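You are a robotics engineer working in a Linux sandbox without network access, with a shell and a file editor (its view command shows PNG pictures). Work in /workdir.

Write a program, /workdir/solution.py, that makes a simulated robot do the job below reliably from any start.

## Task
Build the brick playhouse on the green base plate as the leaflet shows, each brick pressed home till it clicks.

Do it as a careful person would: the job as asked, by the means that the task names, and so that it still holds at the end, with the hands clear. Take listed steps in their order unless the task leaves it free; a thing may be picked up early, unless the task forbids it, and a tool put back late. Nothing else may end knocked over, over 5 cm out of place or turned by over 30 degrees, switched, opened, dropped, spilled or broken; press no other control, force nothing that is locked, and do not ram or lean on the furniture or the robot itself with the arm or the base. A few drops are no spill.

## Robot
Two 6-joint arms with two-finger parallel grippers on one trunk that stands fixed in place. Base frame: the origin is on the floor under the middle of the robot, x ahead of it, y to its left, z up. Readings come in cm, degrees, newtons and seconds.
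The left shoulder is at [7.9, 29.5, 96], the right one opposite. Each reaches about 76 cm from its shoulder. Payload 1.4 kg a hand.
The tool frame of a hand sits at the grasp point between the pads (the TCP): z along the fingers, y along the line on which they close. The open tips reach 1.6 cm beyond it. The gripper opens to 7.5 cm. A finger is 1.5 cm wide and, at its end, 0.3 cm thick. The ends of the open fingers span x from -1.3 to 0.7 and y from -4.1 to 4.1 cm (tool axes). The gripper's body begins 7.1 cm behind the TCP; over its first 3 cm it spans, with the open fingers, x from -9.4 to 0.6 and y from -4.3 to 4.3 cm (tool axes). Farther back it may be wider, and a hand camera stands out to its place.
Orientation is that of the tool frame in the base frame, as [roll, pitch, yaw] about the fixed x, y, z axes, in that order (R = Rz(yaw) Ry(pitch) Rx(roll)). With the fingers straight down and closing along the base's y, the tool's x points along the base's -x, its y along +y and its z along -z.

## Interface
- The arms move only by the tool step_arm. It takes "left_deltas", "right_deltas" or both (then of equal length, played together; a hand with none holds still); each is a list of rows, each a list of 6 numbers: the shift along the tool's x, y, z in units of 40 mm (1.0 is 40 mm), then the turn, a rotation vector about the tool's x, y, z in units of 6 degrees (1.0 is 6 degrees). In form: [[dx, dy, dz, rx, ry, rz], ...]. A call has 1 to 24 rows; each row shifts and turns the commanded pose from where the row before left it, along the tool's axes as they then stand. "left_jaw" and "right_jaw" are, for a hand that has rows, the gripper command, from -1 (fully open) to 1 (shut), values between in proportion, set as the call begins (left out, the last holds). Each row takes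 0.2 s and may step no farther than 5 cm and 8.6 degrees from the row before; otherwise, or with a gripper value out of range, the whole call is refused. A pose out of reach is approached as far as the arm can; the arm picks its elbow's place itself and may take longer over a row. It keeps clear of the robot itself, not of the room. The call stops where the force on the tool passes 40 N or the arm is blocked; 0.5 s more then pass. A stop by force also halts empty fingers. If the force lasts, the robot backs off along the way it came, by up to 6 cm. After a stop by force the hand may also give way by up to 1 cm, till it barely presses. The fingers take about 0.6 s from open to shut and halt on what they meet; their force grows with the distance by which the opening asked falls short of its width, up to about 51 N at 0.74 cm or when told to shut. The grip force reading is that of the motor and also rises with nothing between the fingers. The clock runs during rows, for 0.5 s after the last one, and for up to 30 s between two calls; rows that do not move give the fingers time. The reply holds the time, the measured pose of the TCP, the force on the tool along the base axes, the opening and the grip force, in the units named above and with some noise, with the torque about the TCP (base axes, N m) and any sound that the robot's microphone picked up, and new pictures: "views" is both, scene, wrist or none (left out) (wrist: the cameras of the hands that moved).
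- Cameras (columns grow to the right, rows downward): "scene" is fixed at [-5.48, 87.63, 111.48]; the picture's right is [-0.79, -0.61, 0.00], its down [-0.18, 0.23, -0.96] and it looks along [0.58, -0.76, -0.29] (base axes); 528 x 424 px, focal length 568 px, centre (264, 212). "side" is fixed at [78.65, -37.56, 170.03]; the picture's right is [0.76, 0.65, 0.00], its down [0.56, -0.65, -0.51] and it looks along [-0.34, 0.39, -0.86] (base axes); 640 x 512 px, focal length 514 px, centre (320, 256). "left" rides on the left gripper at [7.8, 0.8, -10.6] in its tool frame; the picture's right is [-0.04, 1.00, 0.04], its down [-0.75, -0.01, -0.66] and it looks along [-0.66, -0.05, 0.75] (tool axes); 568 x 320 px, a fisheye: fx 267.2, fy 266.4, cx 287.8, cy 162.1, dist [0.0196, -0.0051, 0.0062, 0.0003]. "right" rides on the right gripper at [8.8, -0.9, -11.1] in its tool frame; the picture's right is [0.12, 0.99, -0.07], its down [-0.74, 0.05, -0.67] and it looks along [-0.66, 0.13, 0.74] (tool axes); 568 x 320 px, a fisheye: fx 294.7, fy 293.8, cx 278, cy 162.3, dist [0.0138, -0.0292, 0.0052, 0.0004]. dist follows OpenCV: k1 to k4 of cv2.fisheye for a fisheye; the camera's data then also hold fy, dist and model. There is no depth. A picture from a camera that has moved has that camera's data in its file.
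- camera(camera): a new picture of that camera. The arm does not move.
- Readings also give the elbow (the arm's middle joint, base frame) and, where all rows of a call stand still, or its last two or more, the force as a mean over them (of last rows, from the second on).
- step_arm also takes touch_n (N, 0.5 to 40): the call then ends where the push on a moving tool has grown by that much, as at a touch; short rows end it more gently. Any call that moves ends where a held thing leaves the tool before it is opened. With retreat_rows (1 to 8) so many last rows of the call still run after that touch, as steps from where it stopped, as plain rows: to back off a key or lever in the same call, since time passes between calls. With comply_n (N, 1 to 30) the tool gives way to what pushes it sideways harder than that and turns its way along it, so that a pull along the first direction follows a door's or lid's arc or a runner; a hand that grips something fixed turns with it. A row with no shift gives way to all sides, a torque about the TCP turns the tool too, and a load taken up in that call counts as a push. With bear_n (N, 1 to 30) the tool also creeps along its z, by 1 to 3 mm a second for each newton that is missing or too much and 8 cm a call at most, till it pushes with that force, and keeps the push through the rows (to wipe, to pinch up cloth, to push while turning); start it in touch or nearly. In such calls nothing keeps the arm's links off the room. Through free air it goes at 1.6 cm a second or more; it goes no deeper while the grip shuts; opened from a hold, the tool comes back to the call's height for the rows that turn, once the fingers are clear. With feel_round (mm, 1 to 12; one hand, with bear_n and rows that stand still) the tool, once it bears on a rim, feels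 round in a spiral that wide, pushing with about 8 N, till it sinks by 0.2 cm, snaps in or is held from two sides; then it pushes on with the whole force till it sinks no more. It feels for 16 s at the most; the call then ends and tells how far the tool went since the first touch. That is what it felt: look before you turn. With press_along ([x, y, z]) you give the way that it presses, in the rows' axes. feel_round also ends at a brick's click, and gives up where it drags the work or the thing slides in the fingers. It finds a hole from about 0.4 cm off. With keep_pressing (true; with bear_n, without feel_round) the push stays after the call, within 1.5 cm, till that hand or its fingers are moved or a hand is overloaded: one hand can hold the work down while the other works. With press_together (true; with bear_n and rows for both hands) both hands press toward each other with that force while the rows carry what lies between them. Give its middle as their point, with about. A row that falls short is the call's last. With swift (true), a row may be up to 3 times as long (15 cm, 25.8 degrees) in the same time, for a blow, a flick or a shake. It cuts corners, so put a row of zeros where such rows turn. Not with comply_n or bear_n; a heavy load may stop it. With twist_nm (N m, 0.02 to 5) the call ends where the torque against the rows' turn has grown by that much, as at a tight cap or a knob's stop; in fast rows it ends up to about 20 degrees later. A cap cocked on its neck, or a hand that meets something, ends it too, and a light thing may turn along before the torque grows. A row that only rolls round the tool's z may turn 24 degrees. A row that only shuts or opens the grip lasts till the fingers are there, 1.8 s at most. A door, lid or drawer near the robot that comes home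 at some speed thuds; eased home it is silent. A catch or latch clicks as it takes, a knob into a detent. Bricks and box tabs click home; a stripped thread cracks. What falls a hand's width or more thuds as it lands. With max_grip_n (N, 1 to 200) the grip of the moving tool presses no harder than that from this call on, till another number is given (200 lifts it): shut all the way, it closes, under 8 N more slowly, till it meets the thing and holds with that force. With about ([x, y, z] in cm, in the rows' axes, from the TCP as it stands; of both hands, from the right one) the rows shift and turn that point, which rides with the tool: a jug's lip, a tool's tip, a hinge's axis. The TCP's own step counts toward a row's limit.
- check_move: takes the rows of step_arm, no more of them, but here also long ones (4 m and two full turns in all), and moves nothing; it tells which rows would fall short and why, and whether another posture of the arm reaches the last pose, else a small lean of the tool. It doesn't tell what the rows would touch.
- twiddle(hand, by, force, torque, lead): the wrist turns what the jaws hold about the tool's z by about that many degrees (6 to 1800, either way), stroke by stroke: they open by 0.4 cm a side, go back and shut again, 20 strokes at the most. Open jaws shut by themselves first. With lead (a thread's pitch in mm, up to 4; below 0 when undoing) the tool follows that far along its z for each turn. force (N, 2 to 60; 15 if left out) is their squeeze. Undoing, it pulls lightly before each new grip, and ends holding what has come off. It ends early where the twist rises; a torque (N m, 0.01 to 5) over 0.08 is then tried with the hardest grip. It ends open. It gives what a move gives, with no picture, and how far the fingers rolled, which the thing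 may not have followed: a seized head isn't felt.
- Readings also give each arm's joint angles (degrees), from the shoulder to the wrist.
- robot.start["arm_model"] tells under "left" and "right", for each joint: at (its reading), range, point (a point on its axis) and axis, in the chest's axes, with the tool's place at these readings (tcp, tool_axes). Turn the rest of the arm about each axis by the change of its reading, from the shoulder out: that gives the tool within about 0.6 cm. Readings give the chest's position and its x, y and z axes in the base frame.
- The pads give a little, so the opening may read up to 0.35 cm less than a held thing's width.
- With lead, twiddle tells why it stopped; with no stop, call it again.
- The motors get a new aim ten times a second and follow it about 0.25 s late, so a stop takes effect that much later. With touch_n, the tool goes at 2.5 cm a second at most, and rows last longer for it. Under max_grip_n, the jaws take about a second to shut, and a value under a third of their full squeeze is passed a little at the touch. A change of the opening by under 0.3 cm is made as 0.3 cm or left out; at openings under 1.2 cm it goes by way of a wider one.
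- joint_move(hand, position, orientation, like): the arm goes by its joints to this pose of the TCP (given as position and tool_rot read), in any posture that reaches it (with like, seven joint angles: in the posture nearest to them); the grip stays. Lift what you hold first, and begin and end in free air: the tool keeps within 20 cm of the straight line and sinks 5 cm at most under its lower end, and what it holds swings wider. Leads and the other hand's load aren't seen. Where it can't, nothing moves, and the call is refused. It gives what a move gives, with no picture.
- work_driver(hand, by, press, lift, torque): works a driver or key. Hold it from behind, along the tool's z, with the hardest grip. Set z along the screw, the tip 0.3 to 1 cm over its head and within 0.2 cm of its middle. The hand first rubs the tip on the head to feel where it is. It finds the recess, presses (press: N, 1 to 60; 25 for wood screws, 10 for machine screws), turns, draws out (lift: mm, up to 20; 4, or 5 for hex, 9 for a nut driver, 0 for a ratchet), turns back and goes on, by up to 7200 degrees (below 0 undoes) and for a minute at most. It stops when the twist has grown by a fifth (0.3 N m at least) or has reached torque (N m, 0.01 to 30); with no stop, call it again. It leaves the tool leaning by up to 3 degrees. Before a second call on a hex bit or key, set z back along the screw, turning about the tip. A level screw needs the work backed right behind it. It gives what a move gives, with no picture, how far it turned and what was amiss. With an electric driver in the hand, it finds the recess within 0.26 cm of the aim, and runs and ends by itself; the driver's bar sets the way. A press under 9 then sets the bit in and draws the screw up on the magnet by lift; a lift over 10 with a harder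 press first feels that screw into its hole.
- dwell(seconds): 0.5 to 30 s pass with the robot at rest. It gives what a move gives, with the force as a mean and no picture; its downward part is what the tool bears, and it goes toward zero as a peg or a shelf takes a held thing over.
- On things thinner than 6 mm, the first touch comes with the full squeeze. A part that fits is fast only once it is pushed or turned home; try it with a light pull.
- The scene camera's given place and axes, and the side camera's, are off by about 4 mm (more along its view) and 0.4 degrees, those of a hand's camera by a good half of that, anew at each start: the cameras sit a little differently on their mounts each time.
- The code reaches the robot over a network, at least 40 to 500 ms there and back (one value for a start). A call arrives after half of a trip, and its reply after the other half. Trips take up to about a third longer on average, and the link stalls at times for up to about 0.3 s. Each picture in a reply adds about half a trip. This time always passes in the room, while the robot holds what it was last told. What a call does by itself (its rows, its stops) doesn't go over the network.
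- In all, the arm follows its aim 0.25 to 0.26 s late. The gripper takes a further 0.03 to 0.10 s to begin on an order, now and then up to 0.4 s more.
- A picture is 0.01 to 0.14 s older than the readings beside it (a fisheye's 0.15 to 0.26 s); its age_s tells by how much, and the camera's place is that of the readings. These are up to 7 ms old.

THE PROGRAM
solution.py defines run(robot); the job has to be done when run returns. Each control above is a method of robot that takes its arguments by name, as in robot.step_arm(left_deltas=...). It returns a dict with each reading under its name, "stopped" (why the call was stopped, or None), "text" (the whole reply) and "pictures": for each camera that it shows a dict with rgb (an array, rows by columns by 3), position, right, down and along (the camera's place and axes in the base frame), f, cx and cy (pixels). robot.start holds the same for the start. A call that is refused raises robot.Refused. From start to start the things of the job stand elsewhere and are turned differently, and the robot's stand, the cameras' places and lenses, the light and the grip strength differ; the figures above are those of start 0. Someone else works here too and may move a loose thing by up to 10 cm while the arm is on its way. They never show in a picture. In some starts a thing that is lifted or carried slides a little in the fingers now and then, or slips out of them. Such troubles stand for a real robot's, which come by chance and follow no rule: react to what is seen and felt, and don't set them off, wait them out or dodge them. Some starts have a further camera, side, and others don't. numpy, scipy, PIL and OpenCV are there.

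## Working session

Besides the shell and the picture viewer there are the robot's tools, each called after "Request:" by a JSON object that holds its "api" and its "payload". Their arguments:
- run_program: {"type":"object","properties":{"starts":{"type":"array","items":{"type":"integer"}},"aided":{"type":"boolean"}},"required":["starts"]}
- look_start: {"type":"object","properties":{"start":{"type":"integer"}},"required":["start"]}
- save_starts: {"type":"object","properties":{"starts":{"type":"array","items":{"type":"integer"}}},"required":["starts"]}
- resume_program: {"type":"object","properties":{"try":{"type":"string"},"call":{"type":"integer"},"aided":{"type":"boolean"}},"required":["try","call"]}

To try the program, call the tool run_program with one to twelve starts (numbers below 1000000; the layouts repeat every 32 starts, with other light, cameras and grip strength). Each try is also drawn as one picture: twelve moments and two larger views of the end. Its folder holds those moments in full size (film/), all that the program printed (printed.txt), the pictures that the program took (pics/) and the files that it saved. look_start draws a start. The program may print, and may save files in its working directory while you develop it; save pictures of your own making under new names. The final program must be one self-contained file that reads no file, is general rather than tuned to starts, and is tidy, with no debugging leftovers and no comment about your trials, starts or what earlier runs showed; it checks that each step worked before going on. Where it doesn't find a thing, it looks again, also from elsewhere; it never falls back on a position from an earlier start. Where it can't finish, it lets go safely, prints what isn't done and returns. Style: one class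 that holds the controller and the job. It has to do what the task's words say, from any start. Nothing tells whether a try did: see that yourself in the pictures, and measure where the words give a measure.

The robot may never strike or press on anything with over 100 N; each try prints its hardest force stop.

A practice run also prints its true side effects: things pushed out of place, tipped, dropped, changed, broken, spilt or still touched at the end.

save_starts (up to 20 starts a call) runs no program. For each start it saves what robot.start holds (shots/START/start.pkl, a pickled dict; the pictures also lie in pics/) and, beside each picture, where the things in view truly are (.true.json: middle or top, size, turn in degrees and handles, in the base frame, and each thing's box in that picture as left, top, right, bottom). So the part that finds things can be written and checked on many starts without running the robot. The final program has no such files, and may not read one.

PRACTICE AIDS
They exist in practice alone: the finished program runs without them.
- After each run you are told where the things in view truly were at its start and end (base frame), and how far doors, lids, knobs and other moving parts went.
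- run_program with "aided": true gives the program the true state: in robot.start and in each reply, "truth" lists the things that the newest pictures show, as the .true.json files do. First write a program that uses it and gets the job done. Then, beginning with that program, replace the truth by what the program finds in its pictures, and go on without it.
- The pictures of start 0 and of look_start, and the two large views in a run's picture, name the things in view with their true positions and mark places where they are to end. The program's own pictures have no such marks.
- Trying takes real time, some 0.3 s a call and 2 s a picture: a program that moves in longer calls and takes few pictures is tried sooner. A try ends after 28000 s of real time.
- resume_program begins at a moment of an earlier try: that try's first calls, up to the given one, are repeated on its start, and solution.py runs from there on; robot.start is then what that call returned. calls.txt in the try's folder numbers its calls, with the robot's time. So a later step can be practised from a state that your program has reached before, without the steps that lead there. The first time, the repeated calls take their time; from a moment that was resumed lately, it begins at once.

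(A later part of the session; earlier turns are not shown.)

```bash
cd /workdir; cat dev/src/n_hands.py dev/src/o_build.py
```

```text
    # ------------------------------------------------------------ picking up and putting down

    def see_again(self, part, hand):
        """The part as a new picture shows it."""
        view, point = self.picture(hand), middle_of(part)
        part.detail = 0
        self.scan(view)
        self.loose = [other for other in self.loose if other is not part]
        near = [other for other in self.loose if other.kind is part.kind and norm(middle_of(other) - point) < 3]
        if not near:
            self.miss(point)
            raise RuntimeError(f'the {part.kind.name} is not where it was')
        return min(near, key=lambda other: norm(middle_of(other) - point))

    def hover(self, hand, pose, part, gap):
        """Goes to a pose over a part, or as far from it as the hand's camera needs to show all of the part."""
        back, higher = grid(sorted(range(-6, 9), key=abs), (0, 2, 4, 6)).T
        poses = shift(np.outer(back, unit(pose[:3, 0] * (1, 1, 0)))) @ up(higher + 0.2 * np.abs(back)) @ pose
        cameras, points = poses @ self.mount[hand], apply(part.pose, part.kind.edges[:, 0])
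        seen = apply(inv(cameras), points)
        costs = np.maximum((-seen[..., 1] / seen[..., 2]).max(axis=1) - 0.48, 0) + np.hypot(back, 1.5 * higher) / 100
        costs += [behind(BEAM, points, eye, 0.2).mean() for eye in cameras[:, :3, 3]]
        room = self.clearance(apply(poses, hand_points(round(gap), 2))).min(axis=1)
        costs += 2 * ((self.costs(hand, poses) >= NEVER) | (room < min(room[0], 1.2)))
        self.travel(hand, poses[costs.argmin()], gap)

    def pick_up(self, part, onward):
        """Hovers over a part, looks, and takes it once the picture agrees with the plan."""
        grip = None
        for looks in range(5):
            grip, last = self.best_grip(part, onward, grip), grip
            if grip.cost > NEVER / 2:
                raise RuntimeError(f'there is no way to grip the {part.kind.name}')
            hand, gap = grip.hand, min(grip.span + np.clip(0.3 + grip.room, 0.7, 1.8), FULL_GAP)
            top = apply(part.pose, part.kind.hull.corners)[:, 2].max() - apply(grip.pose, FINGER_RIM)[:, 2].min()
            over, above = (shift(way_out(grip.pose) * (top + more)) @ grip.pose for more in (2.2, 0.6))
            self.attempt = grip
            if last and last.hand == hand and alike(last.pose, grip.pose):
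                break
            self.hover(hand, over, part, gap)
            part = self.see_again(part, hand)
        else:
            raise RuntimeError(f'the pictures of the {part.kind.name} do not agree')
        self.follow(hand, [over, above], stride=1.2, gap=gap)
        self.settle(hand, above, 0.1, 0.4)
        self.lower(hand, part, grip.pose)
        self.play(hand, [], gap=0, pause=3)
        if not grip.width - 0.58 < self.gap(hand) < grip.span + 0.3:
            self.let_go(hand, gap)
            raise RuntimeError(f'the fingers did not close on the {part.kind.name} as they should')
        self.loose = [other for other in self.loose if other is not part]
        self.held = Record(hand=hand, kind=part.kind, width=grip.width, doubt=0.15, score=0.8,
                           square=grip.span == grip.width and self.gap(hand) < grip.width,
                           pose=between_pads(part.kind, inv(self.tool(hand)) @ part.pose))
        self.rise(hand, 3)
        self.check_grip(self.picture(hand))

    def leading(self, hand, goal):
        """The aim for a short move to a goal: it keeps the lead that the present aim has on the reading."""
        joints = joints_for(hand, np.array([self.aim[hand], reading_for(hand, goal, self.errors[hand]), self.reading(hand)]))
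        return true_pose(hand, tool_pose(hand, joints[0] + joints[1] - joints[2]), self.errors[hand])

    def lower(self, hand, part, goal):
        """Brings the open fingers down round a part; where height matters, they first feel for the ground.

        To close on a brick's studs and hollow underside, they have to stay on the ground.
        """
        corners = apply(part.pose, part.kind.body.corners)[:, 2]
        spare = apply(goal @ up(self.longer.get(hand, 0)), FINGER_RIM)[:, 2].min() - np.sort(corners)[:4].mean()
        if not askew(part) and (spare < 0.3 or spare < 0.9 and part.level and hand not in self.longer):
            self.push(hand, up(-spare - 0.4) @ goal, TIP * Z, -3.5 * Z, stride=0.8, pause=1)
            early = self.tool(hand)[2, 3] - goal[2, 3] + spare
            if -0.9 < early < 0.55:
                goal = up(early) @ goal
                self.longer[hand] = self.longer.get(hand, 0) + early
            if spare < 0.3 and abs(goal[:3, 1] @ part.pose[:3, 2]) > 0.7:
                self.settle(hand, up(-spare - 0.1) @ goal, 0.3, 0.3)
                return
            self.follow(hand, [goal], stride=1)
        else:
            self.follow(hand, [self.leading(hand, goal)], stride=0.8)
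        self.settle(hand, goal, 0.25, 0.08 if spare < 0.3 else 0.2)

    def rise(self, hand, height, **options):
        tool = self.tool(hand)
        goal = reading_for(hand, shift(height * way_out(tool)) @ tool, self.errors[hand])
        self.follow(hand, [true_pose(hand, raised(hand, goal, 0, 0), self.errors[hand])], stride=1.2, **options)

    def let_go(self, hand, gap):
        self.play(hand, [], gap=gap, pause=2)
        self.held = None
        self.rise(hand, 4.5)

    def check_grip(self, view):
        """Sees how the held part now sits between the fingers."""
        held = self.held
        if self.gap(held.hand) < held.width - 0.9:
            raise RuntimeError(f'the {held.kind.name} has slipped out')
        found = fit_held(view, held, self.palette[held.hand], standing(view.pose @ view.plate, self.built))
        if found.score > 0.45:
            held.pose, held.doubt = found.pose, 0.08
        held.score = max(found.score, 0.75)

    def held_grip(self):
        return (inv(self.held.pose) @ up(self.longer.get(self.held.hand, 0)))[None]

    def best_stop(self, outlook):
        """The best place to put the held part down, how it is tipped there, and what it costs from here on."""
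        tips, tipping = set_down(self.held.kind, outlook.rests, self.held_grip() @ up(-0.4))
        stops = outlook.spots @ outlook.rests
        poses = stops @ tips[:, 0] @ self.held_grip()
        costs = self.costs(self.held.hand, poses) + tipping[:, 0]
        usable = costs < NEVER
        ground = Record(pose=up(-0.4) @ self.mat.pose, half=self.mat.half)
        costs[usable] += tightness(elbow_room(ground, self.house() + self.loose, poses[usable],
                                              np.full(usable.sum(), self.held.width + 1)))
        # The outlook leaves out what stands round a stop, so the best ones are looked at one by one.
        hoped, best = costs + outlook.from_stop, None
        for spot, rest in zip(*np.unravel_index(np.argsort(hoped, axis=None)[:60], hoped.shape)):
            if best and hoped[spot, rest] > best.cost - 0.3:
                break
            part = Record(kind=self.held.kind, pose=stops[spot, rest], level=True, score=0.8, detail=0, tip=tips[rest, 0])
            part.cost = costs[spot, rest] + REGRIP + min(self.best_grip(part, outlook.onward).cost, DEAD_END)
            best = part if not best or part.cost < best.cost else best
        return best

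    def put_down(self, stop):
        """Sets the held part on the mat, by touch, and lets go."""
        held, pose = self.held, stop.pose @ stop.tip
        self.attempt = Record(hand=held.hand, pose=pose @ inv(held.pose))
        self.travel(held.hand, up(3) @ self.attempt.pose)
        view = self.picture(held.hand)
        self.check_grip(view)
        self.scan(view)
        if part_clearance(self.loose + self.house(), apply(pose, held.kind.edges[:, 0])).min() < 0:
            raise RuntimeError(f'something lies where the {held.kind.name} was to be put')
        self.push(held.hand, up(-0.3) @ pose @ inv(held.pose), TIP * Z, -2.5 * Z, stride=0.7, pause=1)
        self.follow(held.hand, [up(0.1) @ self.tool(held.hand)])
        self.loose.append(stop)
        self.let_go(held.hand, min(held.width + 1.6, FULL_GAP))

    def move_aside(self, part, site):
        """Puts a loose brick on a free place from which it can later be brought to the plate at its site."""
        place = next(place for place in HOUSE[::-1] if place.kind is part.kind)
        self.pick_up(part, self.outlook(place, site, part).by_stop)
        self.put_by(site)

    def put_by(self, site):
        place = next(place for place in HOUSE[::-1] if place.kind is self.held.kind)
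        self.put_down(self.best_stop(self.outlook(place, site)))

    # ------------------------------------------------------------ pressing a brick home

    def sight_seat(self, seat, loaded=True):
        """From one picture of both the held part and the house: the tool's goal, and how far the part is from it."""
        view = self.picture(self.held.hand, loaded)
        self.check_grip(view)
        tool = self.tool(view.hand)
        goal = self.sight_house(view) @ seat.pose @ inv(self.held.pose) @ inv(view.tool) @ tool
        miss, ray = ((tool - goal) @ self.held.pose)[:3, 3], (view.pose - view.tool @ self.held.pose)[:3, 3]
        # A picture tells least along its rays; the height of what the part rests on makes up for that.
        level = seat.wall - 0.06 if 0 < seat.wall < miss[2] + 0.18 else min(1.4 * max(miss[2], -0.05), LEAD_IN)
        aside = miss - ray * np.clip(miss[2] - level, -0.25, 0.25) / ray[2]
        return Record(goal=goal, miss=miss, aside=aside * (1, 1, 0), twist=step_of(tool @ inv(goal))[3:])

    def sight_house(self, view):
        """The plate's pose in a picture that has to show it."""
        if not view.plate_studs:
            self.plate_lost = True
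            raise RuntimeError('the base plate is not where it was')
        return view.pose @ view.plate

    def approach(self, place, way_round):
        """Brings the held brick over its seat, a little away from the bricks beside that."""
        hand, seat = self.held.hand, Record(pose=place.pose @ way_round)
        if place.kind is SLOPE:
            seat.pose = seat.pose @ turn(Y, -0.4)       # the low end first, as no fingertip can press there
        beside = [other for other in self.built if other.pose[2, 3] == place.pose[2, 3] and (
            np.abs(other.pose - place.pose)[:2, 3] < (other.kind.size + place.kind.size)[:2] / 2 + 0.1).all()]
        seat.away = sum(np.sign((place.pose - other.pose)[0, 3]) for other in beside) * self.plate[:3, 0]
        seat.wall = max([other.kind.size[2] for other in beside], default=0)
        self.attempt = Record(hand=hand, pose=self.plate @ seat.pose @ inv(self.held.pose))
        self.travel(hand, shift(0.3 * seat.away + (seat.wall + 2.2) * Z) @ self.attempt.pose)
        for _ in range(3):
            seen = self.sight_seat(seat, loaded=False)
            if norm(seen.miss[:2]) > 2.5 or norm(seen.twist) > 15:
                raise RuntimeError(f'the {place.kind.name} is not over its seat')
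            self.settle(hand, shift(0.3 * seat.away + (seat.wall + 1) * Z) @ seen.goal, 0.12, 0.3)
            if norm(seen.miss[:2] - 0.3 * seat.away[:2]) < 0.8 and norm(seen.twist) < 3:
                break
        return seat, seen

    def land(self, seat, seen):
        """Sets the held brick on its studs, by sight and in small hops. Tells whether it has come down on them.

        Each hop aims where the studs are most likely to catch it, given the places where they did not.
        """
        self.touches, self.sounds, self.presses = self.touches + 1, [], 0
        rest = self.leading(self.held.hand, shift(-0.04 * seat.away * (seat.wall > 1) + 0.2 * Z) @ seen.goal)
        offsets = grid(*[np.linspace(-0.24, 0.24, 25)] * 2, [0])
        hope, scatter = np.exp(-norm(offsets) / 0.03), np.exp(-0.5 * (norm(offsets - offsets[:, None]) / 0.05) ** 2)
        heights, stuck, stops = [], 0, 0
        for hop in range(30):
            way = [up(1.2) @ rest] * (hop > 0) + [up(0.4) @ rest, rest]
            if seat.wall and seen.miss[2] > max(seat.wall - 0.4, 0.46):
                way[:-2] = [shift(0.3 * seat.away + z * Z) @ rest for z in (seat.wall + 0.9, max(seat.wall - 1, 0.3))]
            stops += not self.touch_down(way)
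            seen, last = self.sight_seat(seat), seen
            height, near = seen.miss[2], norm(seen.aside) < 0.3 and seen.miss[2] < 0.6
            stuck = stuck + 1 if hop and near and norm(seen.aside - last.aside) < 0.025 else 0
            top = np.median(heights) if len(heights) > 2 else None
            caught = norm(seen.aside) < 0.1 + 0.04 * stuck + 0.08 * bool(top and height < top - 0.06)
            if self.sounds[-1:] == ['click'] or near and caught and self.press_in_hand(seat, seen, stuck):
                return True
            if stops > 1 or hop > 6 and top > 0.62:
                break
            heights.append(height)
            hope *= 1 - 0.8 * np.exp(-0.5 * (norm(offsets - seen.aside) / 0.03) ** 2)
            error, pivot = seen.aside - offsets[(scatter @ hope).argmax()], (rest @ self.held.pose)[:3, 3]
            step = -(0.6 if hop else 0.85) * error - 0.03 * seat.away * (seat.wall > 1)
            rest = shift(pivot + step) @ turn(-0.6 * seen.twist) @ shift(-pivot) @ rest
        return stuck > 0

    def touch_down(self, way):
        """Leads the held part down through poses, then rubs it lightly on what it meets."""
        hand, point = self.held.hand, self.held.pose[:3, 3]
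        readings = reading_for(hand, np.array(way), self.errors[hand])
        forces = np.vstack([-1.0 * Z, ring(0.8, -1.5, 6), -3.5 * Z])
        return self.play(hand, [*readings, *(pushing_aim(hand, readings[-1], point, force) for force in forces)],
                         stride=0.8, pause=1, views='wrist')

    def press_in_hand(self, seat, seen, stuck):
        """Presses down the held brick, which the studs seem to have caught. Tells whether it may be let go."""
        hand, point = self.held.hand, self.held.pose[:3, 3]
        if self.held_low():
            # Pressed home, it would leave the fingertips jammed between itself and the next studs.
            return (norm(seen.aside) < 0.05 + 0.04 * stuck
                    and self.push(hand, up(LEAD_IN) @ seen.goal, point, -5 * Z, stride=0.6))
        forces = np.outer([min(21 + 3 * stuck, 29)] * 6 + [3], -Z)
        self.push(hand, seen.goal, point, forces, stride=0.9, pause=1, views='wrist')
        return (self.sounds[-1:] == ['click'] or stuck > 1
                or self.sight_seat(seat).miss[2] < max(seen.miss[2] - 0.1, 0.1))

    def held_low(self):
        return apply(self.held_grip()[0], FINGER_RIM)[:, 2].min() < STUD_HEIGHT + 0.1 or self.held.kind.size[2] == FLAT

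    def clicked(self):
        """Whether the last brick is home: one that has popped off as often as it clicked is pressed once more."""
        return self.sounds[-1:] == ['click'] and (self.presses or self.sounds.count('click') > self.sounds.count('pop'))

    def best_press(self, point):
        """The best way to set the shut fingertips on a point of the house: hand, pose and the tip's point."""
        yaws, pitches = grid(range(0, 360, 90), range(-30, 31, 5)).T
        axes, options = self.plate @ turn(Z, yaws) @ FINGERS_DOWN @ turn(Y, pitches), []
        for hand in SIDE:
            tips = np.outer(np.clip(-axes[:, 2, 0] / 0.1, -1, 1), 0.55 * X) + (TIP + self.longer.get(hand, 0)) * Z
            poses = shift(point - apply(axes, tips[:, None])[:, 0]) @ axes
            near = (poses[:, :3, 1] @ self.tool(hand)[:3, 1] > 0.9) & (norm((poses - self.tool(hand))[:, :3, 3]) < 8)
            costs = self.costs(hand, up(1) @ poses) + self.costs(hand, up(3) @ poses) + np.abs(pitches) / 12
            costs += yaws % 180 / 90 + 2 * ~near
            best = costs.argmin()
            options.append(Record(hand=hand, pose=poses[best], tip=tips[best], near=near[best], cost=costs[best]))
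        return min(options, key=lambda option: option.cost)

    def off_seat(self, view, place):
        """The last brick as a picture shows it, and how far it is from its seat across the line of sight."""
        plate = view.pose @ view.plate
        others = standing(plate, self.built)[1:]
        evidence = evidence_for(view, self.palette[view.hand], place.kind, others)
        part = fitted(view, place.kind, plate @ place.pose, np.eye(4), (0.3, 0.3, 0.3, 3, 3, 3), evidence, others)
        if not part or part.score < 0.4:
            return None, np.inf
        part.level, part.detail = True, 0
        return part, norm(np.cross((part.pose - plate @ place.pose)[:3, 3], unit((view.pose - part.pose)[:3, 3])))

    def press_home(self, place):
        """Takes the next step in pressing a brick that has been let go on its studs. Tells whether it is home.

        It is pressed with the shut fingertips, which leaves it free to sit level, and harder each time.
        """
        kind, view = place.kind, self.picture(self.working)
        if self.clicked():
            return True
        seat = view.pose @ view.plate @ place.pose
        along = (0, 0, 0.25, -0.25, 0, 0)[self.presses] * kind.size[0] * (kind is not SLOPE)
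        press = self.attempt = self.best_press((seat @ shift(along, 0, kind.hull.corners[:, 2].max()))[:3, 3])
        hand = press.hand
        if not press.near:
            self.travel(hand, up(3) @ press.pose, FULL_GAP)
            return False
        part, off = self.off_seat(view, place)
        if self.presses == 5 and off < 0.12:
            return True
        if self.presses == 5 or off > 0.55:
            self.sight_house(view)
            self.unpressed, self.loose = [], self.loose + [part] * bool(part)
            self.miss(seat[:3, 3])
            raise RuntimeError(f'the {kind.name} has not clicked')
        studs = min(kind.size[:2].prod() / PITCH ** 2, 10)
        force = min((11 + 1.9 * studs) * 1.3 ** max(self.presses - self.sounds.count('pop'), 0), 42)
        self.follow(hand, [up(2) @ press.pose], gap=0, pause=1)
        self.settle(hand, up(1.2) @ press.pose, 0.15, 0.5)
        self.touches, self.presses = self.touches + 1, self.presses + 1
        self.push(hand, self.leading(hand, press.pose), press.tip, np.outer((0, -2, -force, -force, -force, 0), Z), stride=1)
        self.follow(hand, [up(3) @ press.pose], stride=1.5)
        self.play(hand, [], gap=FULL_GAP, pause=3, views='wrist')
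        return False
```

```bash
cd /workdir; cat dev/src/m_plan.py dev/src/p_site.py dev/src/q_job.py
```

```text
    # ------------------------------------------------------------ planning

    def costs(self, hand, poses):
        """What speaks against each pose of a hand; also, that something has gone wrong there before."""
        failures = sum(alike(attempt.pose, poses) for attempt in self.failed if attempt.hand == hand)
        return hand_costs(hand, self.errors[hand], self.mat, poses) + REGRIP * failures

    def seat_costs(self, hand, place, plate, grips, widths):
        """For each grip, the cost of pressing the part home with it, and the way round that goes with that."""
        turns = turn(Z, np.arange(0, 360, 360 / place.kind.symmetry))
        poses = (plate @ place.pose @ turns)[:, None] @ grips
        costs = (self.costs(hand, poses) + self.costs(hand, up(3) @ poses)) + NEVER * ~fit_to_press(place.kind, grips)
        costs += ((180 - lean(grips)) / 24) ** 4
        usable = costs < NEVER
        beside = [p for p in self.built if p.pose[2, 3] + p.kind.size[2] > place.pose[2, 3] + 0.1]
        room = elbow_room(self.mat, standing(plate, beside)[1:] + self.loose, poses[usable],
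                          np.broadcast_to(widths, usable.shape)[usable])
        costs[usable] += tightness(room)
        return costs.min(axis=0), turns[costs.argmin(axis=0)]

    def free_spots(self, corners, leaving):
        """Poses on the mat where a part with these corners lies clear: some handy for either arm, some for both."""
        depth, width = self.mat.half - 2
        spots = apply(self.mat.pose, grid(np.arange(-depth, depth, 1.5), np.arange(-width, width, 1.5), [0]))
        left, right = (np.abs(norm((spots - SHOULDER[hand])[:, :2]) - 36) for hand in SIDE)
        parts = [part for part in self.house() + self.loose if part is not leaving]
        foot = grid(*(np.linspace(-half, half, int(half) + 3) for half in np.abs(corners).max(axis=0)[:2]), [0.5])
        found = []
        for yaw in range(0, 180, 20):
            points, chosen = spots[:, None] + apply(turn(Z, yaw), foot), []
            room = np.min([part_clearance(parts, points, 6), part_clearance(self.keep_free, points, 7.5) - 1.5,
                           -3 * off_mat(self.mat, points)], axis=(0, 2))
            for away in (left, right, np.maximum(left, right)) * 3:
                cost = (away / 10) ** 2 + 6 * np.exp(-room / 1.5) + NEVER * (room < 0.9)
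                cost += 3 * sum(norm(spots - spot) < 4 for spot in chosen)
                if cost.min() < NEVER:
                    chosen.append(spots[cost.argmin()])
            found += [shift(spot) @ turn(Z, yaw + more) for spot in chosen for more in (0, 180)]
        if not found:
            raise RuntimeError('there is no free place on the mat')
        return np.array(found)

    def outlook(self, place, plate, part=None):
        """What is still to be paid on the way to a seat: from each grip, and from each place to put the part by."""
        kind, grips = place.kind, GRIPS[place.kind.name]
        upright = lean((part or self.carried()[0]).pose) < 45
        downs = [-Z] if upright else [-Z] + [side * down for down in (X, Y) for side in (1, -1)
                                             if kind.shape != 'slope' or side * down[0] >= 0]
        rests = np.array([resting(kind, down) for down in downs])
        tips, tipping = set_down(kind, rests, grips.poses)
        rest, grip = np.nonzero(tipping < NEVER)
        spots = self.free_spots(np.vstack(apply(rests, kind.body.corners)), part)[:, None]
        putting, taking, direct = {}, {}, {}
        for hand in SIDE:
            costs = np.full((len(spots), *tipping.shape), NEVER)
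            costs[:, rest, grip] = self.costs(hand, spots @ (rests[rest] @ tips[rest, grip] @ grips.poses[grip]))
            putting[hand] = costs + tipping
            taking[hand] = costs + NEVER * tipping + grips.costs + flat_view(rests[:, None] @ grips.poses)
            direct[hand] = self.seat_costs(hand, place, plate, grips.poses, grips.widths)[0]
        onward = direct
        for _ in range(5):
            from_stop = REGRIP + np.min([taking[hand] + onward[hand] for hand in SIDE], axis=(0, 3), initial=DEAD_END)
            by_stop = {hand: (putting[hand] + from_stop[..., None]).min(axis=(0, 1)) for hand in SIDE}
            onward = {hand: np.minimum(direct[hand], by_stop[hand]) for hand in SIDE}
        return Record(onward=onward, by_stop=by_stop, spots=spots, rests=rests, from_stop=from_stop)

    def best_grip(self, part, onward=None, last=None):
        """The best way to pick a part up, given what each grip costs from there on; last is kept if nearly as good.

        Where no grip is in reach, the fingers may come at a skew and turn the part as they close.
        """
        grips, options = GRIPS[part.kind.name], []
        others = [other for other in self.house() + self.loose if other is not part]
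        tips = apply(part.pose @ grips.poses, TIP * Z[None])[:, 0]
        for skew, hand in itertools.product((0, 20, -20, 40, -40), SIDE):
            if len(options) > 1 and min(option.cost for option in options) < DEAD_END / 3 + (skew / 8) ** 2:
                break
            poses = shift(tips) @ turn(Z, skew) @ shift(-tips) @ part.pose @ grips.poses
            spans = (grips.widths + 2 * abs(np.sin(np.radians(skew)))) / np.cos(np.radians(skew))
            costs = np.maximum(self.costs(hand, poses), self.costs(hand, up(3) @ poses)) + grips.costs + (skew / 8) ** 2
            costs += flat_view(poses) * (1 if part.level else 3) + (onward[hand] if onward else 0)
            room, usable = np.zeros(len(costs)), costs < NEVER
            room[usable] = elbow_room(ground_under(self.mat, part), others, poses[usable], spans[usable])
            costs += tightness(room) - (alike(last.pose, poses) if last and last.hand == hand else 0)
            index = costs.argmin()
            options.append(Record(hand=hand, cost=costs[index], width=grips.widths[index], span=spans[index],
                                  room=room[index], pose=poses[index] @ up(-self.longer.get(hand, 0))))
        return min(options, key=lambda option: option.cost)

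    # ------------------------------------------------------------ where to build

    def site_costs(self, sites):
        """What it would cost to build the house with the plate at each of these poses."""
        pitches = turn(Z, [[0], [180]]) @ turn(Y, np.array([-34, -22, -11, 0, 11, 22, 34]))
        grips = pitches.reshape(-1, 4, 4) @ FINGERS_DOWN @ up(-TIP)
        tips = np.array([shift(HOUSE[n].pose[:3, 3] + rise * Z)
                         for n, rise in ((1, 0.5), (4, 2), (6, 2), (2, 0.5), (13, 4), (14, 4), (17, 4))])
        fetching = []
        for hand in SIDE:
            seats = 2 * self.costs(hand, sites[:, None, None] @ tips[:, None] @ grips).min(axis=2)
            away = np.array([norm((middle_of(part) - SHOULDER[hand])[:2]) for part in self.loose])
            fetching.append(np.minimum(seats, 60)[..., None] + (REGRIP + 1) * np.clip((away - 48) / 10, 0, 1))
        return np.min(fetching, axis=0).mean(axis=1).sum(axis=1)

    def slides_to(self, sites):
        """The plate's poses on the way to each site, either way round, and which loose bricks lie in that way."""
        shares = np.linspace(0, 1, 9)
        angles = (heading(sites[:, :3, 0]) - heading(self.plate[:3, 0]) + 90) % 180 - 90
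        ways = (shift((sites - self.plate)[:, None, :3, 3] * (1, 1, 0) * shares[:, None]) @ self.plate
                @ turn(Z, np.outer(angles, shares)))
        room = [outside(PLATE.body, apply(inv(ways), apply(part.pose, part.kind.edges[::5, 0])) * (1, 1, 0)).min(axis=2)
                for part in self.loose]
        return ways, (np.reshape(room, (-1, len(sites), 9)) < 0.5 + 0.9 * shares ** 2)[..., 1:].any(axis=2).T

    def best_pinch(self, way):
        """The best hand and grip on the plate's studs for sliding it along a way, and their cost."""
        grips, options = plate_grips(), []
        for hand in SIDE:
            costs = self.costs(hand, np.array([way[0], up(3) @ way[0], way[4], way[-1]])[:, None] @ grips).sum(axis=0) / 2
            usable = costs < NEVER / 2
            room = part_clearance(self.loose, apply(way[::4, None] @ grips[usable], hand_points(6, 2)))
            costs[usable] += tightness(room.min(axis=(0, 2), initial=3) - 0.5)
            costs += norm(grips[:, :2, 3]) / 20
            options.append(Record(hand=hand, grip=grips[costs.argmin()], cost=costs.min()))
        return min(options, key=lambda option: option.cost)

    def choose_site(self):
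        """Where to build: where the plate lies, unless the arms reach another place on the mat much better."""
        depth, width = self.mat.half
        spots = apply(self.mat.pose, grid(np.arange(7 - depth, depth - 7, 2.5), np.arange(-16, 17, 4), [0]))
        sites = (shift(spots)[:, None] @ turn(Z, heading(self.mat.pose[:3, 0]) + np.arange(0, 360, 18))).reshape(-1, 4, 4)
        sites = sites[off_mat(self.mat, apply(sites, PLATE.body.corners)).max(axis=1) < -0.5]
        ways, blocking = self.slides_to(sites)
        costs = self.site_costs(sites) + SLIDE + norm((sites - self.plate)[:, :2, 3]) / 5
        costs += blocking @ [REGRIP + self.best_grip(part).cost for part in self.loose]
        here = self.plate @ turn(Z, [0, 180])
        best = min(zip(self.site_costs(here), here), key=lambda option: option[0])
        for index in np.argsort(costs)[:40]:
            if costs[index] < best[0] - 1:
                option = costs[index] + self.best_pinch(ways[index]).cost, sites[index]
                best = min(best, option, key=lambda option: option[0])
        return best[1]

    def set_plate(self):
        """Takes the next step in bringing the plate to a good site. Tells whether it is there."""
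        if self.site is None:
            self.site = self.choose_site()
        (way,), (blocking,) = self.slides_to(self.site[None])
        self.keep_free = [Record(kind=PLATE, pose=pose) for pose in way]
        if self.held:
            self.put_by(self.site)
        elif norm((way[-1] - way[0])[:2, 3]) < 2.5 and way[-1, :3, 0] @ way[0, :3, 0] > 0.97:
            self.keep_free = []
            self.plate = self.plate @ turn(Z, 180 * (self.plate[:3, 0] @ self.site[:3, 0] < 0))
            return True
        elif blocking.any():
            self.move_aside(min(itertools.compress(self.loose, blocking),
                                key=lambda part: self.best_grip(part).cost), self.site)
        else:
            self.slide_plate(way)
        return False

    def slide_plate(self, way):
        """Pinches a line of the plate's studs and leads it along a way."""
        pinch = self.best_pinch(way)
        if pinch.cost > DEAD_END:
            self.site = None
            raise RuntimeError('there is no way to grip the base plate')
        hand, grip, width = pinch.hand, pinch.grip, 3 * PITCH + 2 * STUD_RADIUS
        self.attempt = Record(hand=hand, pose=way[0] @ grip)
        self.travel(hand, up(2.5) @ way[0] @ grip, width + 0.33)
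        plate = self.sight_house(self.picture(hand))
        if not alike(plate, way[0]):
            self.site = None
            raise RuntimeError('the base plate has been moved')
        self.settle(hand, up(0.9) @ plate @ grip, 0.07, 0.25)
        self.touches += 1
        self.push(hand, self.leading(hand, plate @ grip), TIP * Z, np.outer((0, -3), Z), stride=0.4)
        self.play(hand, [], gap=width - 1, pause=2)
        if abs(self.gap(hand) - width + 0.1) < 0.3:
            self.push(hand, way[1:] @ inv(way[0]) @ self.tool(hand), TIP * Z, -3 * Z, stride=1, pause=1)
        self.follow(hand, [self.tool(hand)])
        self.plate = way[norm((way @ grip - self.tool(hand))[:, :2, 3]).argmin()]
        self.let_go(hand, self.gap(hand) + 0.42)
        self.scan(self.look_at(self.plate[:3, 3], 24, hand=hand))
        if alike(self.plate, way[0]):
            raise RuntimeError('the base plate has not come along')

    # ------------------------------------------------------------ the job

    def fetch(self, place):
        """Picks up the brick that is best for a seat, or else moves something that is in the way."""
        parts = self.find(place.kind)
        on_plate = [part for part in parts if part_clearance(self.house()[:1], middle_of(part) * (1, 1, 0)
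                                                             + self.plate[2, 3] * Z) < 0.5]
        parts = on_plate or parts
        outlooks = [self.outlook(place, self.plate, part) for part in parts]
        costs = [self.best_grip(part, outlook.onward).cost for part, outlook in zip(parts, outlooks)]
        part, outlook = parts[np.argmin(costs)], outlooks[np.argmin(costs)]
        if min(costs) < DEAD_END:
            return self.pick_up(part, outlook.onward)
        if self.look_closer(part):
            return None
        point = middle_of(part) if outlook.from_stop.min() < DEAD_END else (self.plate @ place.pose)[:3, 3]
        for other in sorted(self.loose, key=lambda other: part_clearance([other], point, 20)):
            if other is not part and norm(middle_of(other) - point) < 14:
                if self.best_grip(other).cost < DEAD_END:
                    self.keep_free = [Record(kind=PLATE, pose=shift(*point[:2], self.plate[2, 3]))]
                    return self.move_aside(other, self.plate)
        raise RuntimeError(f'there is no way to bring the {place.kind.name} to its seat')

    def set_on(self, place):
        """Sets the held brick on its seat and lets go, or else puts it down for a better grip."""
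        held, self.keep_free = self.held, []
        cost, way_round = self.seat_costs(held.hand, place, self.plate, self.held_grip(), held.width)
        stop = self.best_stop(self.outlook(place, self.plate))
        if not held.square or min(stop.cost + 1, DEAD_END) < cost[0]:
            self.put_down(stop)
            return
        over_seat, landed = self.approach(place, way_round[0]), True
        try:
            landed = self.land(*over_seat)
        except RuntimeError as trouble:
            print(f'step {place.step}: {trouble}; letting go, as the studs may hold the brick')
        if not landed:
            raise RuntimeError(f'the {place.kind.name} does not go onto its studs')
        self.play(held.hand, [up(0.1) @ self.reading(held.hand)], stride=1)
        gaps = [gap for gap in held.width + np.array([1.6, 1.1]) if part_clearance(
            self.house(), apply(self.tool(held.hand), hand_points(round(gap, 1)))).min() > 0.2]
        self.unpressed = [place]
        self.let_go(held.hand, max(gaps, default=held.width + (0.2 if self.held_low() else 0.7)))

    def next_brick(self, place):
        """Takes the next step in filling a seat. Tells whether its brick is home."""
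        if self.unpressed:
            return self.press_home(place)
        if not self.held:
            self.fetch(place)
        elif self.held.kind is place.kind:
            self.set_on(place)
        else:
            self.put_by(self.plate)
        return False

    def persist(self, name, step, *arguments):
        """Repeats a step till it tells that it is done, and puts things right where it goes wrong."""
        self.failed, troubled = [], False
        for _ in range(40):
            try:
                if troubled:
                    self.recover()
                troubled = False
                if step(*arguments):
                    return
            except (RuntimeError, self.robot.Refused) as trouble:
                print(f'{name}: {trouble}; trying again')
                troubled = True
        raise LookupError(f'{name} could not be done')

    def recover(self):
        """Notes where a step went wrong, draws the hand back, and makes sure of what it holds and of the plate."""
        hand, attempt, self.attempt, self.site = self.working, self.attempt, None, None
        self.failed += [attempt] * bool(attempt)
        if self.held and self.gap(hand) < self.held.width - 0.9:
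            self.held = None
            self.miss(self.tool(hand)[:3, 3])
        if attempt and self.clearance(apply(self.tool(hand), hand_points(round(self.gap(hand)), 2))).min() < 1:
            self.rise(hand, 3)
        if self.plate_lost:
            self.find_plate()

    def withdraw(self):
        """Takes the next step in getting both hands empty and clear of the work. Tells whether they are."""
        if self.held:
            self.put_by(self.plate)
        for hand in sorted(SIDE, key=lambda hand: hand != self.working):
            self.park(hand)
        return True

    def build(self):
        try:
            self.persist('making room', self.withdraw)
            self.persist('looking round', self.survey)
            self.persist('step 1', self.set_plate)
            for place in HOUSE:
                self.persist(f'step {place.step}', self.next_brick, place)
                self.built.append(self.unpressed.pop())
            print('The playhouse is built.')
        except LookupError as trouble:
            left = ', '.join(f'{place.kind.name} (step {place.step})' for place in HOUSE[len(self.built):])
            print(f'Giving up, as {trouble}. Not pressed home: {left}.')
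        try:
            self.persist('getting the hands clear', self.withdraw)
        except LookupError as trouble:
            print(f'Stopping here, as {trouble}.')


def run(robot):
    Builder(robot).build()
```

```bash
cd /workdir; ./lg 026_start190 | sed -n '/=== 3/,$p' | cut -c1-220 | head -50; cd dev; ./cl 026_start190 240 262
```

```text
[228|78] === 3 grey tile t 522.7 cpu 34 min 17.2
[228|78] pick grey tile [ 41.43 -32.98 73.13] lean 11 sc .80
[233|79] grip right sc .76 slant 6 miss [-.02 .01 -.16] {'left': .18, 'right': -.25}
[238|81] seat [-.18 -.14 1.74] aside [-.2 -.12] rot [-.4 -2. . ] Fz .4
[242|82] seat [ .31 -.01 .13] aside [-.24 .01] rot [ .1 -.5 .2] Fz 2.3
[243|83] seat [.53 .1 .23] aside [-.39 .13] rot [ .5 -.3 -.3] Fz 4.3
[244|84] seat [ .31 -.01 .1 ] aside [-.25 .01] rot [.4 .4 .1] Fz 2.1
[245|85] seat [ .31 -.01 .1 ] aside [-.25 .01] rot [ .1 -.1 .1] Fz 3.4
[246|86] seat [ .31 -.01 .11] aside [-.25 .01] rot [.3 .1 .1] Fz 3.5
[247|87] seat [ .32 -. .11] aside [-.25 .01] rot [.2 . .1] Fz 3.3
[248|88] seat [ .32 -.01 .11] aside [-.26 .01] rot [.4 .3 . ] Fz 3.6
[249|89] seat [ .32 -. .1 ] aside [-.26 .01] rot [ .1 -.1 .2] Fz 3.1
[250|90] seat [ .32 -. .1 ] aside [-.27 .01] rot [-.3 -.1 .3] Fz 3.3
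[251|90] engaged True [] slant 20
[258|92] off inf None left slant 9
step 3: the base plate is not where it was; trying again
[283|99] heard pop, thud, thud, thud, thud
Giving up, as the base plate is not to be seen. Not pressed home: grey tile (step 3), blue 1x2 brick (step 3), blue 1x2 brick (step 3), red round brick (step 4), yellow 1x6 brick (step 4), yellow 1x6 brick (step 5), whit
[291|102] === 3 getting the hands clear t 710.1 cpu 47 min 23.4
[292|102] END built 3 t 715.1 cpu 47 MB 458
240 r 1 [50.8  1.9 78.1] lag [ 0.1 -0.  -0.1] sl 23 gap 3.06 F [-9. -6.  1.] slack 17   
241 r 1 [50.9  2.  78.2] lag [ 0.1 -0.1 -0.1] sl 24 gap 3.06 F [-2. -1.  0.] slack 17   
242 r 10 [51.   2.2 77.2] lag [-1.1 -0.9 -1.7] sl 21 gap 3.06 F [5. 4. 2.] slack 19   
243 r 11 [50.7  2.  77.3] lag [-1.  -0.6 -1.7] sl 21 gap 3.06 F [2. 1. 4.] slack 18   
244 r 11 [50.4  1.8 77.2] lag [-1.  -0.5 -1.6] sl 21 gap 3.06 F [6. 4. 2.] slack 20   
245 r 11 [50.2  1.8 77.2] lag [-0.9 -0.5 -1.6] sl 21 gap 3.06 F [6. 5. 3.] slack 22   
246 r 11 [50.   1.7 77.2] lag [-0.8 -0.5 -1.6] sl 21 gap 3.06 F [2. 0. 4.] slack 23   
247 r 11 [49.9  1.6 77.2] lag [-0.9 -0.4 -1.6] sl 21 gap 3.06 F [8. 5. 3.] slack 24   
248 r 11 [49.6  1.6 77.1] lag [-0.8 -0.4 -1.5] sl 21 gap 3.06 F [-4. -3.  4.] slack 25   
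249 r 11 [49.6  1.7 77.2] lag [-1.  -0.5 -1.6] sl 21 gap 3.06 F [-0. -1.  3.] slack 27   
250 r 11 [49.4  1.7 77.2] lag [-0.9 -0.5 -1.6] sl 21 gap 3.06 F [1. 1. 3.] slack 27   
251 r 1 [49.3  1.7 77.1] lag [-1.8 -0.9 -1.9] sl 20 gap 3.06 F [-4. -4.  3.] slack 30   
252 r 1 [49.4  1.6 77.3] lag [-0.1  0.1 -0.1] sl 24 gap 3.06 F [-1.  0. -1.] slack 29   
253 r 0 [49.4  1.6 77.3] lag [-0.1  0.1 -0.1] sl 24 gap 3.25 F [-2. -2. -1.] slack 29 {'gap': np.float64(3.4)}  
254 r 1 [49.1  1.2 81. ] lag [0.3 0.3 0.8] sl 24 gap 3.25 F [ 0. -0. -1.] slack 26   
255 r 0 [49.1  1.2 81. ] lag [0.3 0.3 0.8] sl 24 gap 3.25 F [ 0. -0. -1.] slack 26   
256 r 22 [ 24.8 -50.6 100.7] lag [-0.2  0.2  0.3] sl 3 gap 3.25 F [-2.  2. -3.] slack 2   
257 l 22 [49.7 -0.4 81.1] lag [ 0.   0.3 -0.3] sl 12 gap 7.5 F [-2.  2.  0.] slack 5 {'gap': 7.5}  
258 l 0 [49.7 -0.4 81.1] lag [ 0.   0.3 -0.3] sl 12 gap 7.5 F [-1.  0.  0.] slack 7   
259 l 14 [30.  11.  97.9] lag [0.4 0.  0. ] sl 3 gap 7.5 F [ 4. -3.  2.] slack 10 {'gap': 7.5}  
260 l 0 [30.1 11.  97.9] lag [0.4 0.  0. ] sl 3 gap 7.5 F [ 2. -0.  0.] slack 10   
261 l 22 [ 24.9  50.2 100.9] lag [0.2 0.1 0.1] sl 3 gap 7.5 F [ 1. -0.  0.] slack 4   
262 r 21 [ 30.7 -11.4  98.1] lag [-0.2 -0.  -0. ] sl 3 gap 3.33 F [-3. -2. -2.] slack 3 {'gap': 7.5}  
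```

```bash
cd /workdir; cat dev/src/b_parts.py dev/src/g_grips.py
```

```text
# ---------------------------------------------------------------- shapes

def solid(points):
    """The convex body round some points."""
    hull = ConvexHull(points)
    corners = hull.points[hull.vertices]
    middle = (corners.min(axis=0) + corners.max(axis=0)) / 2
    return Record(corners=corners, planes=np.unique(hull.equations.round(5), axis=0),
                  middle=middle, radius=norm(corners - middle).max())


def outside(body, points):
    """How far points are from a convex body, at the least; below zero they are in it."""
    flat = points.reshape(-1, 3).T
    return (body.planes[:, :3] @ flat + body.planes[:, 3:]).max(axis=0).reshape(points.shape[:-1])


def behind(body, points, eye, margin):
    """Which points a convex body, grown by a margin, hides from the eye."""
    normals, offsets = body.planes[:, :3], body.planes[:, 3:] - margin
    start, end = normals @ points.T + offsets, normals @ eye[:, None] + offsets
    crossing = start / (start - end + 1e-12)
    enters = np.where(start > end, crossing, 0).max(axis=0)
    leaves = np.where(start > end, 1, crossing).min(axis=0)
    return enters < leaves


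def edge_samples(corners, spacing):
    """Rows of (point, direction, normal, normal) along the edges of a convex body."""
    hull, rows = ConvexHull(corners), []
    for face, neighbours in enumerate(hull.neighbors):
        for corner, other in enumerate(neighbours):
            first, second = hull.equations[[face, other], :3]
            if face < other and first @ second < 0.9999:
                a, b = corners[np.delete(hull.simplices[face], corner)]
                count = max(2, round(norm(b - a) / spacing))
                rows += [(a + (b - a) * n / count, unit(b - a), first, second) for n in range(1, count)]
    return np.array(rows)


def ring(radius, height, count):
    angles = np.arange(count) * 2 * np.pi / count
    return np.stack([radius * np.cos(angles), radius * np.sin(angles), np.full(count, height)], axis=1)


# Cuts across a finger, in the tool frame: z, least x, greatest x, thickness.
FINGER_CUTS = np.array([(1.6, -0.55, 0.6, 0.2), (-0.6, -2.65, 0.6, 0.55), (-2.6, -4.55, 0.6, 1.4),
                        (-3.4, -5.3, 0.6, 1.95), (-5.3, -10.3, 0.6, 3.2), (-7.1, -10.3, 0.6, 3.2)])
PALM = grid((-9.6, 0.8), (-6, 6), (-7.0, -10.5))
WRIST = np.vstack([grid((-8.4, -0.4), (-4, 4), (-14, -19, -24, -28)),
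                   grid((6.0, 11.0), (-3, 3), (-9.5, -14))])


BEAM = solid(grid((-20, 15.6), (-43.3, 43.3), (80, 85)))    # what the arms stand on


def finger_shapes(gap):
    """The corners of the convex pieces that make up both fingers."""
    cuts = [grid((low, high), (gap / 2, gap / 2 + thick), [z]) for z, low, high, thick in FINGER_CUTS]
    return [np.vstack(pair) * (1, side, 1) for pair in zip(cuts, cuts[1:]) for side in (1, -1)]


@functools.lru_cache
def hand_points(gap, coarse=1):
    """Points all over the hand, closest together at the fingertips."""
    points = []
    for z in (1.6, 1.2, 0.7, 0.1, -0.6, -1.5, -2.6, -3.8, -5.3)[::coarse]:
        low, high, thick = (np.interp(-z, -FINGER_CUTS[:, 0], FINGER_CUTS[:, n]) for n in (1, 2, 3))
        across = np.linspace(low, high, 2 + int((high - low) / (0.85 - 0.15 * z) / coarse))
        points.append(grid(across, (gap / 2, gap / 2 + thick, -gap / 2, -gap / 2 - thick), [z]))
    return np.vstack(points + [grid(np.linspace(-9.6, 0.8, 5), (-6, -2, 2, 6), [-7.0]), PALM, WRIST])


# ---------------------------------------------------------------- the bricks and the leaflet's house

PITCH, BRICK, FLAT = 1.6, 1.92, 0.64
STUD_HEIGHT, STUD_RADIUS, LEAD_IN = 0.42, 0.46, 0.33
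MAT_THICKNESS, LEAFLET_LEAN = 0.9, 30


def make_kind(name, colour, columns, rows, height, shape='box'):
    """A sort of part. Its origin is the middle of its underside; a slope falls towards -x."""
    size = np.array([columns * PITCH, rows * PITCH, height])
    half_x, half_y = size[:2] / 2 - 0.01
    corners = grid((-half_x, half_x), (-half_y, half_y), (0, height))
    studs = grid((np.arange(columns) - (columns - 1) / 2) * PITCH,
                 (np.arange(rows) - (rows - 1) / 2) * PITCH, [height + STUD_HEIGHT])
    symmetry = 4 if columns == rows else 2
    downs = [-Z, Z] + ([] if height == FLAT else [Y] if symmetry == 4 else [Y, X])
    if shape == 'tile':
        studs = studs[:0]
    elif shape == 'round':
        corners = np.vstack([ring(half_x, 0, 32), ring(half_x, height, 32)])
    elif shape == 'slope':
        profile = (-half_x, 0), (half_x, 0), (half_x, height), (0, height), (-half_x, FLAT)
        corners = np.array([(x, y, z) for x, z in profile for y in (-half_y, half_y)])
        studs, symmetry, downs = studs[studs[:, 0] > 0], 1, [-Z, Y, -Y, X, unit(Z - X)]
    stud_shapes = studs[:, None] + np.vstack([ring(STUD_RADIUS, z, 8) for z in (0, -STUD_HEIGHT)])
    body = solid(corners)
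    stud_tops = (studs[:, None] + grid((-0.4, 0.4), (-0.4, 0.4), [0])).reshape(-1, 3)
    return Record(name=name, colour=colour, shape=shape, size=size, symmetry=symmetry, downs=downs,
                  studs=studs, stud_shapes=stud_shapes, body=body, hull=solid(np.vstack([corners, stud_tops])),
                  edges=edge_samples(corners, 0.2 + 0.03 * body.radius))


def resting(kind, down):
    """The pose of a part that lies on z = 0, its middle over the origin, on the side that faces down."""
    axis = np.cross(down, -Z)
    pose = turn(unit(axis) if axis.any() else X, np.degrees(np.arccos(-down[2]))) @ shift(-kind.body.middle)
    return up(-apply(pose, kind.hull.corners)[:, 2].min()) @ pose


def middle_of(part):
    return apply(part.pose, part.kind.body.middle[None])[0]


PLATE = make_kind('green base plate', 'green', 10, 8, FLAT)
YELLOW_2X3 = make_kind('yellow 2x3 brick', 'yellow', 2, 3, BRICK)
YELLOW_1X2 = make_kind('yellow 1x2 brick', 'yellow', 2, 1, BRICK)
YELLOW_1X6 = make_kind('yellow 1x6 brick', 'yellow', 6, 1, BRICK)
BLUE_1X2 = make_kind('blue 1x2 brick', 'blue', 2, 1, BRICK)
TILE = make_kind('grey tile', 'grey', 2, 2, FLAT, 'tile')
ROUND = make_kind('red round brick', 'red', 2, 2, BRICK, 'round')
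WINDOW = make_kind('white window', 'grey', 2, 1, 2 * BRICK, 'window')
CEILING = make_kind('white 3x6 plate', 'grey', 6, 3, FLAT)
SLOPE = make_kind('orange slope', 'orange', 2, 3, BRICK, 'slope')
CHIMNEY = make_kind('dark grey 2x2 brick', 'grey', 2, 2, BRICK)
KINDS = [YELLOW_2X3, YELLOW_1X2, YELLOW_1X6, BLUE_1X2, TILE, ROUND, WINDOW, CEILING, SLOPE, CHIMNEY]


def seat(step, kind, column, row, level, yaw=0):
    """A part's place on the plate, by its first column and row and its height in flat plates."""
    corner = np.array([column, row]) * PITCH - PLATE.size[:2] / 2
    return Record(step=step, kind=kind,
                  pose=shift(*(corner + kind.size[:2] / 2), FLAT * (1 + level)) @ turn(Z, yaw))


HOUSE = [
    seat(2, YELLOW_1X2, 3, 6, 0), seat(2, YELLOW_2X3, 1, 4, 0), seat(2, YELLOW_2X3, 5, 4, 0),
    seat(3, TILE, 3, 1, 0), seat(3, BLUE_1X2, 1, 1, 0), seat(3, BLUE_1X2, 5, 1, 0),
    seat(4, ROUND, 8, 1, 0), seat(4, YELLOW_1X6, 1, 6, 3),
    seat(5, YELLOW_1X6, 1, 6, 6), seat(5, WINDOW, 1, 4, 3), seat(5, WINDOW, 5, 4, 3),
    seat(6, CEILING, 1, 4, 9),
    seat(7, YELLOW_2X3, 3, 4, 10), seat(7, SLOPE, 1, 4, 10), seat(7, SLOPE, 5, 4, 10, 180),
    seat(8, SLOPE, 2, 4, 13), seat(8, SLOPE, 4, 4, 13, 180),
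    seat(9, CHIMNEY, 3, 5, 16),
]


# ---------------------------------------------------------------- grips

NEVER, DEAD_END, SLIDE, REGRIP = 1000.0, 100.0, 7.0, 3.0     # what plans cost, on the scale of hand_costs
FINGER_RIM = np.array([(x, 0, z) for z, *ends, _ in FINGER_CUTS[[0, 3]] for x in ends])
HAND_CORNERS = np.vstack([FINGER_RIM, grid((-10.3, 0.6), (-5.5, 5.5), [-5.3]), PALM, WRIST[-8:]])


def tool_axes(closing, pointing):
    pose = np.eye(4)
    pose[:3, :3] = np.transpose([np.cross(closing, pointing), closing, pointing])
    return pose


def grips_of(kind):
    """The ways to hold a part: tool poses in its frame, the widths held, and what speaks against each."""
    found = []
    for closing in (X, Y, Z):
        on_studs, by_lip = closing[2] == 1, closing[0] == 1 and kind.shape == 'slope'
        size = kind.size * (1, 1, FLAT / BRICK if by_lip else 1)
        width = size @ closing + on_studs * STUD_HEIGHT
        if width > 6 or on_studs and size[2] == FLAT:
            continue
        middle = kind.studs[len(kind.studs) // 2] * (1, 1, 0.5) if on_studs else size * Z / 2
        for angle, flip in itertools.product(np.arange(0, 360, 11.25), (1, -1)):
            pointing = turn(closing, angle)[:3, :3] @ np.roll(closing, 1)
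            pose = tool_axes(flip * closing, pointing) @ up(-TIP)
            deep = (np.abs(pointing) - 0.001 * size).argmax()
            down = np.eye(3)[deep] * np.sign(pointing[deep])
            aside = np.cross(down, closing)
            spare = 0.06 if on_studs else 0.17 if size[deep] < 1 else 0.42 * size[deep]
            depth = min(size[deep] / 2 - spare - (apply(pose, FINGER_RIM[:2]) @ down).max(), 0.7)
            depth *= np.abs(pointing[deep]) > 0.72 or size[deep] < 1
            depth -= (middle - size * Z / 2) @ down
            end = np.abs(aside) @ size / 2 - 0.9
            others = np.unique((kind.studs - middle) @ aside) if on_studs else (end, -end)
            variants = [(0, 0, 0)] + [(0, -0.35, 1.5)] * bool(0.4 < spare < 1)
            variants += [(along, 0, 1.5) for along in others if abs(along) > 0.5]
            found += [(shift(middle + along * aside + (depth + deeper) * down) @ pose, width,
                       cost + 3 * (on_studs or by_lip) + 1.5 * closing[1] * (kind is WINDOW))
                      for along, deeper, cost in variants]
    poses, widths, costs = map(np.array, zip(*found))
    return Record(poses=poses, widths=widths, costs=costs)


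GRIPS = {kind.name: grips_of(kind) for kind in KINDS}


def fit_to_press(kind, grips):
    """Which grips hold a part near its middle, from above, with the fingertips short of its underside."""
    rim = apply(grips, FINGER_RIM)
    return ((rim[..., 2].min(axis=-1) > -0.03) & (norm(rim[..., :2, :2].mean(axis=-2)) < 0.55 + 0.1 * kind.body.radius)
            & (lean(grips) > 144) & ((kind is not SLOPE) | (np.abs(grips[..., 1, 1]) > 0.9)))


def set_down(kind, rests, grips):
    """For each rest and grip: how the part is tipped as it is let go, to keep the hand off the ground, and the cost.

    It is tipped only so far that it still falls onto its rest.
    """
    angles = np.array([0, 11.5, -11.5, 56, -56])
    tipped, further = (rests[:, None, None] @ turn(grips[:, None, :3, 1], angles + more * np.sign(angles)) for more in (0, 7))
    heights = np.array([apply(poses, kind.body.corners)[..., 2] for poses in (tipped, further)])
    falls_back = np.diff(heights.mean(axis=-1) - heights.min(axis=-1), axis=0)[0] >= 0
    tipped = up(-heights[0].min(axis=-1)) @ tipped
    clear = apply(tipped @ grips[:, None], HAND_CORNERS)[..., 2].min(axis=-1) > 0.05
    costs = np.where(clear & falls_back, (angles / 11) ** 2, NEVER)
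    rest, grip = np.indices(costs.shape[:2])
    return inv(rests[:, None]) @ tipped[rest, grip, costs.argmin(axis=-1)], costs.min(axis=-1)


def hand_costs(hand, errors, mat, poses):
    """What speaks against each tool pose: a slant, a joint near its end, the leaflet close by."""
    slant = 180 - lean(poses)
    costs = np.full(slant.shape, NEVER)
    usable = (slant < 58) & (norm(poses[..., :3, 3] - 24 * poses[..., :3, 2] - SHOULDER[hand]) < 60)
    if usable.any():
        spare = slack(hand, reading_for(hand, poses[usable], errors, 1))
        points = apply(poses[usable], HAND_CORNERS)
        room = np.minimum(off_leaflet(mat, points), off_trunk(points)).min(axis=1)
        costs[usable] = ((slant[usable] / 28) ** 2 + np.maximum(1 - spare / 18, 0) ** 2 + np.exp(-room)
                         + NEVER * ((spare < 0) | (room < 0.3)))
    return np.minimum(costs, NEVER)


def flat_view(poses):
    """What speaks against picking a part up with the hand's camera low over the ground."""
    return 12 * np.maximum(-poses[..., 2, 0] - 0.35, 0)


def ground_under(mat, part):
    """The mat, moved up or down so that the part, as it was seen, rests on it or on the table."""
    lowest = apply(part.pose, part.kind.hull.corners)[:, 2].min() - mat.pose[2, 3]
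    on_table = off_mat(mat, middle_of(part)) > (-1 if askew(part) else 0.5)
    return Record(pose=up(min(lowest + on_table * MAT_THICKNESS, 1)) @ mat.pose, half=mat.half)


def askew(part):
    return np.abs(part.pose[2, :3]).max() < np.cos(np.radians(5))


def elbow_room(ground, parts, poses, widths):
    """How far the hand, a little open, keeps from the parts at each pose; below zero if it meets anything."""
    room = np.empty(len(poses))
    for width in set(widths):
        points = apply(poses[widths == width], hand_points(round(width + 0.6, 1)))
        above = room_clearance(ground, points)
        above = np.minimum(above[:, :16].min(axis=1) * 10 + 1, above[:, 16:].min(axis=1) * 3)
        room[widths == width] = np.minimum(part_clearance(parts, points).min(axis=1), above)
    return room


def tightness(room):
    return np.where(room < 0, NEVER, 4 * np.exp(-np.abs(room) / 0.35))


def way_out(pose):
    """The way up that slides the fingers along what lies between them."""
    return unit(Z - pose[2, 1] * pose[:3, 1])


@functools.lru_cache
def plate_grips():
    """Tool poses, in the plate's frame, that pinch a line of four of its studs."""
    poses = []
    for closing, pitch, stud in itertools.product((X, Y, -X, -Y), range(-30, 31, 10), PLATE.studs):
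        middle = stud - STUD_HEIGHT * Z + np.abs(closing) * PITCH / 2
        if round(abs(middle @ closing) / PITCH) in (0, 1 + abs(closing[0])):
            pose = tool_axes(closing, -Z) @ turn(Y, pitch) @ up(-TIP)
            lowest = apply(pose, FINGER_RIM)[:, 2].min()
            poses.append(shift(middle - lowest * Z + max(pitch / 40, -0.3) * np.cross(Z, closing)) @ pose)
    return np.array(poses)
```

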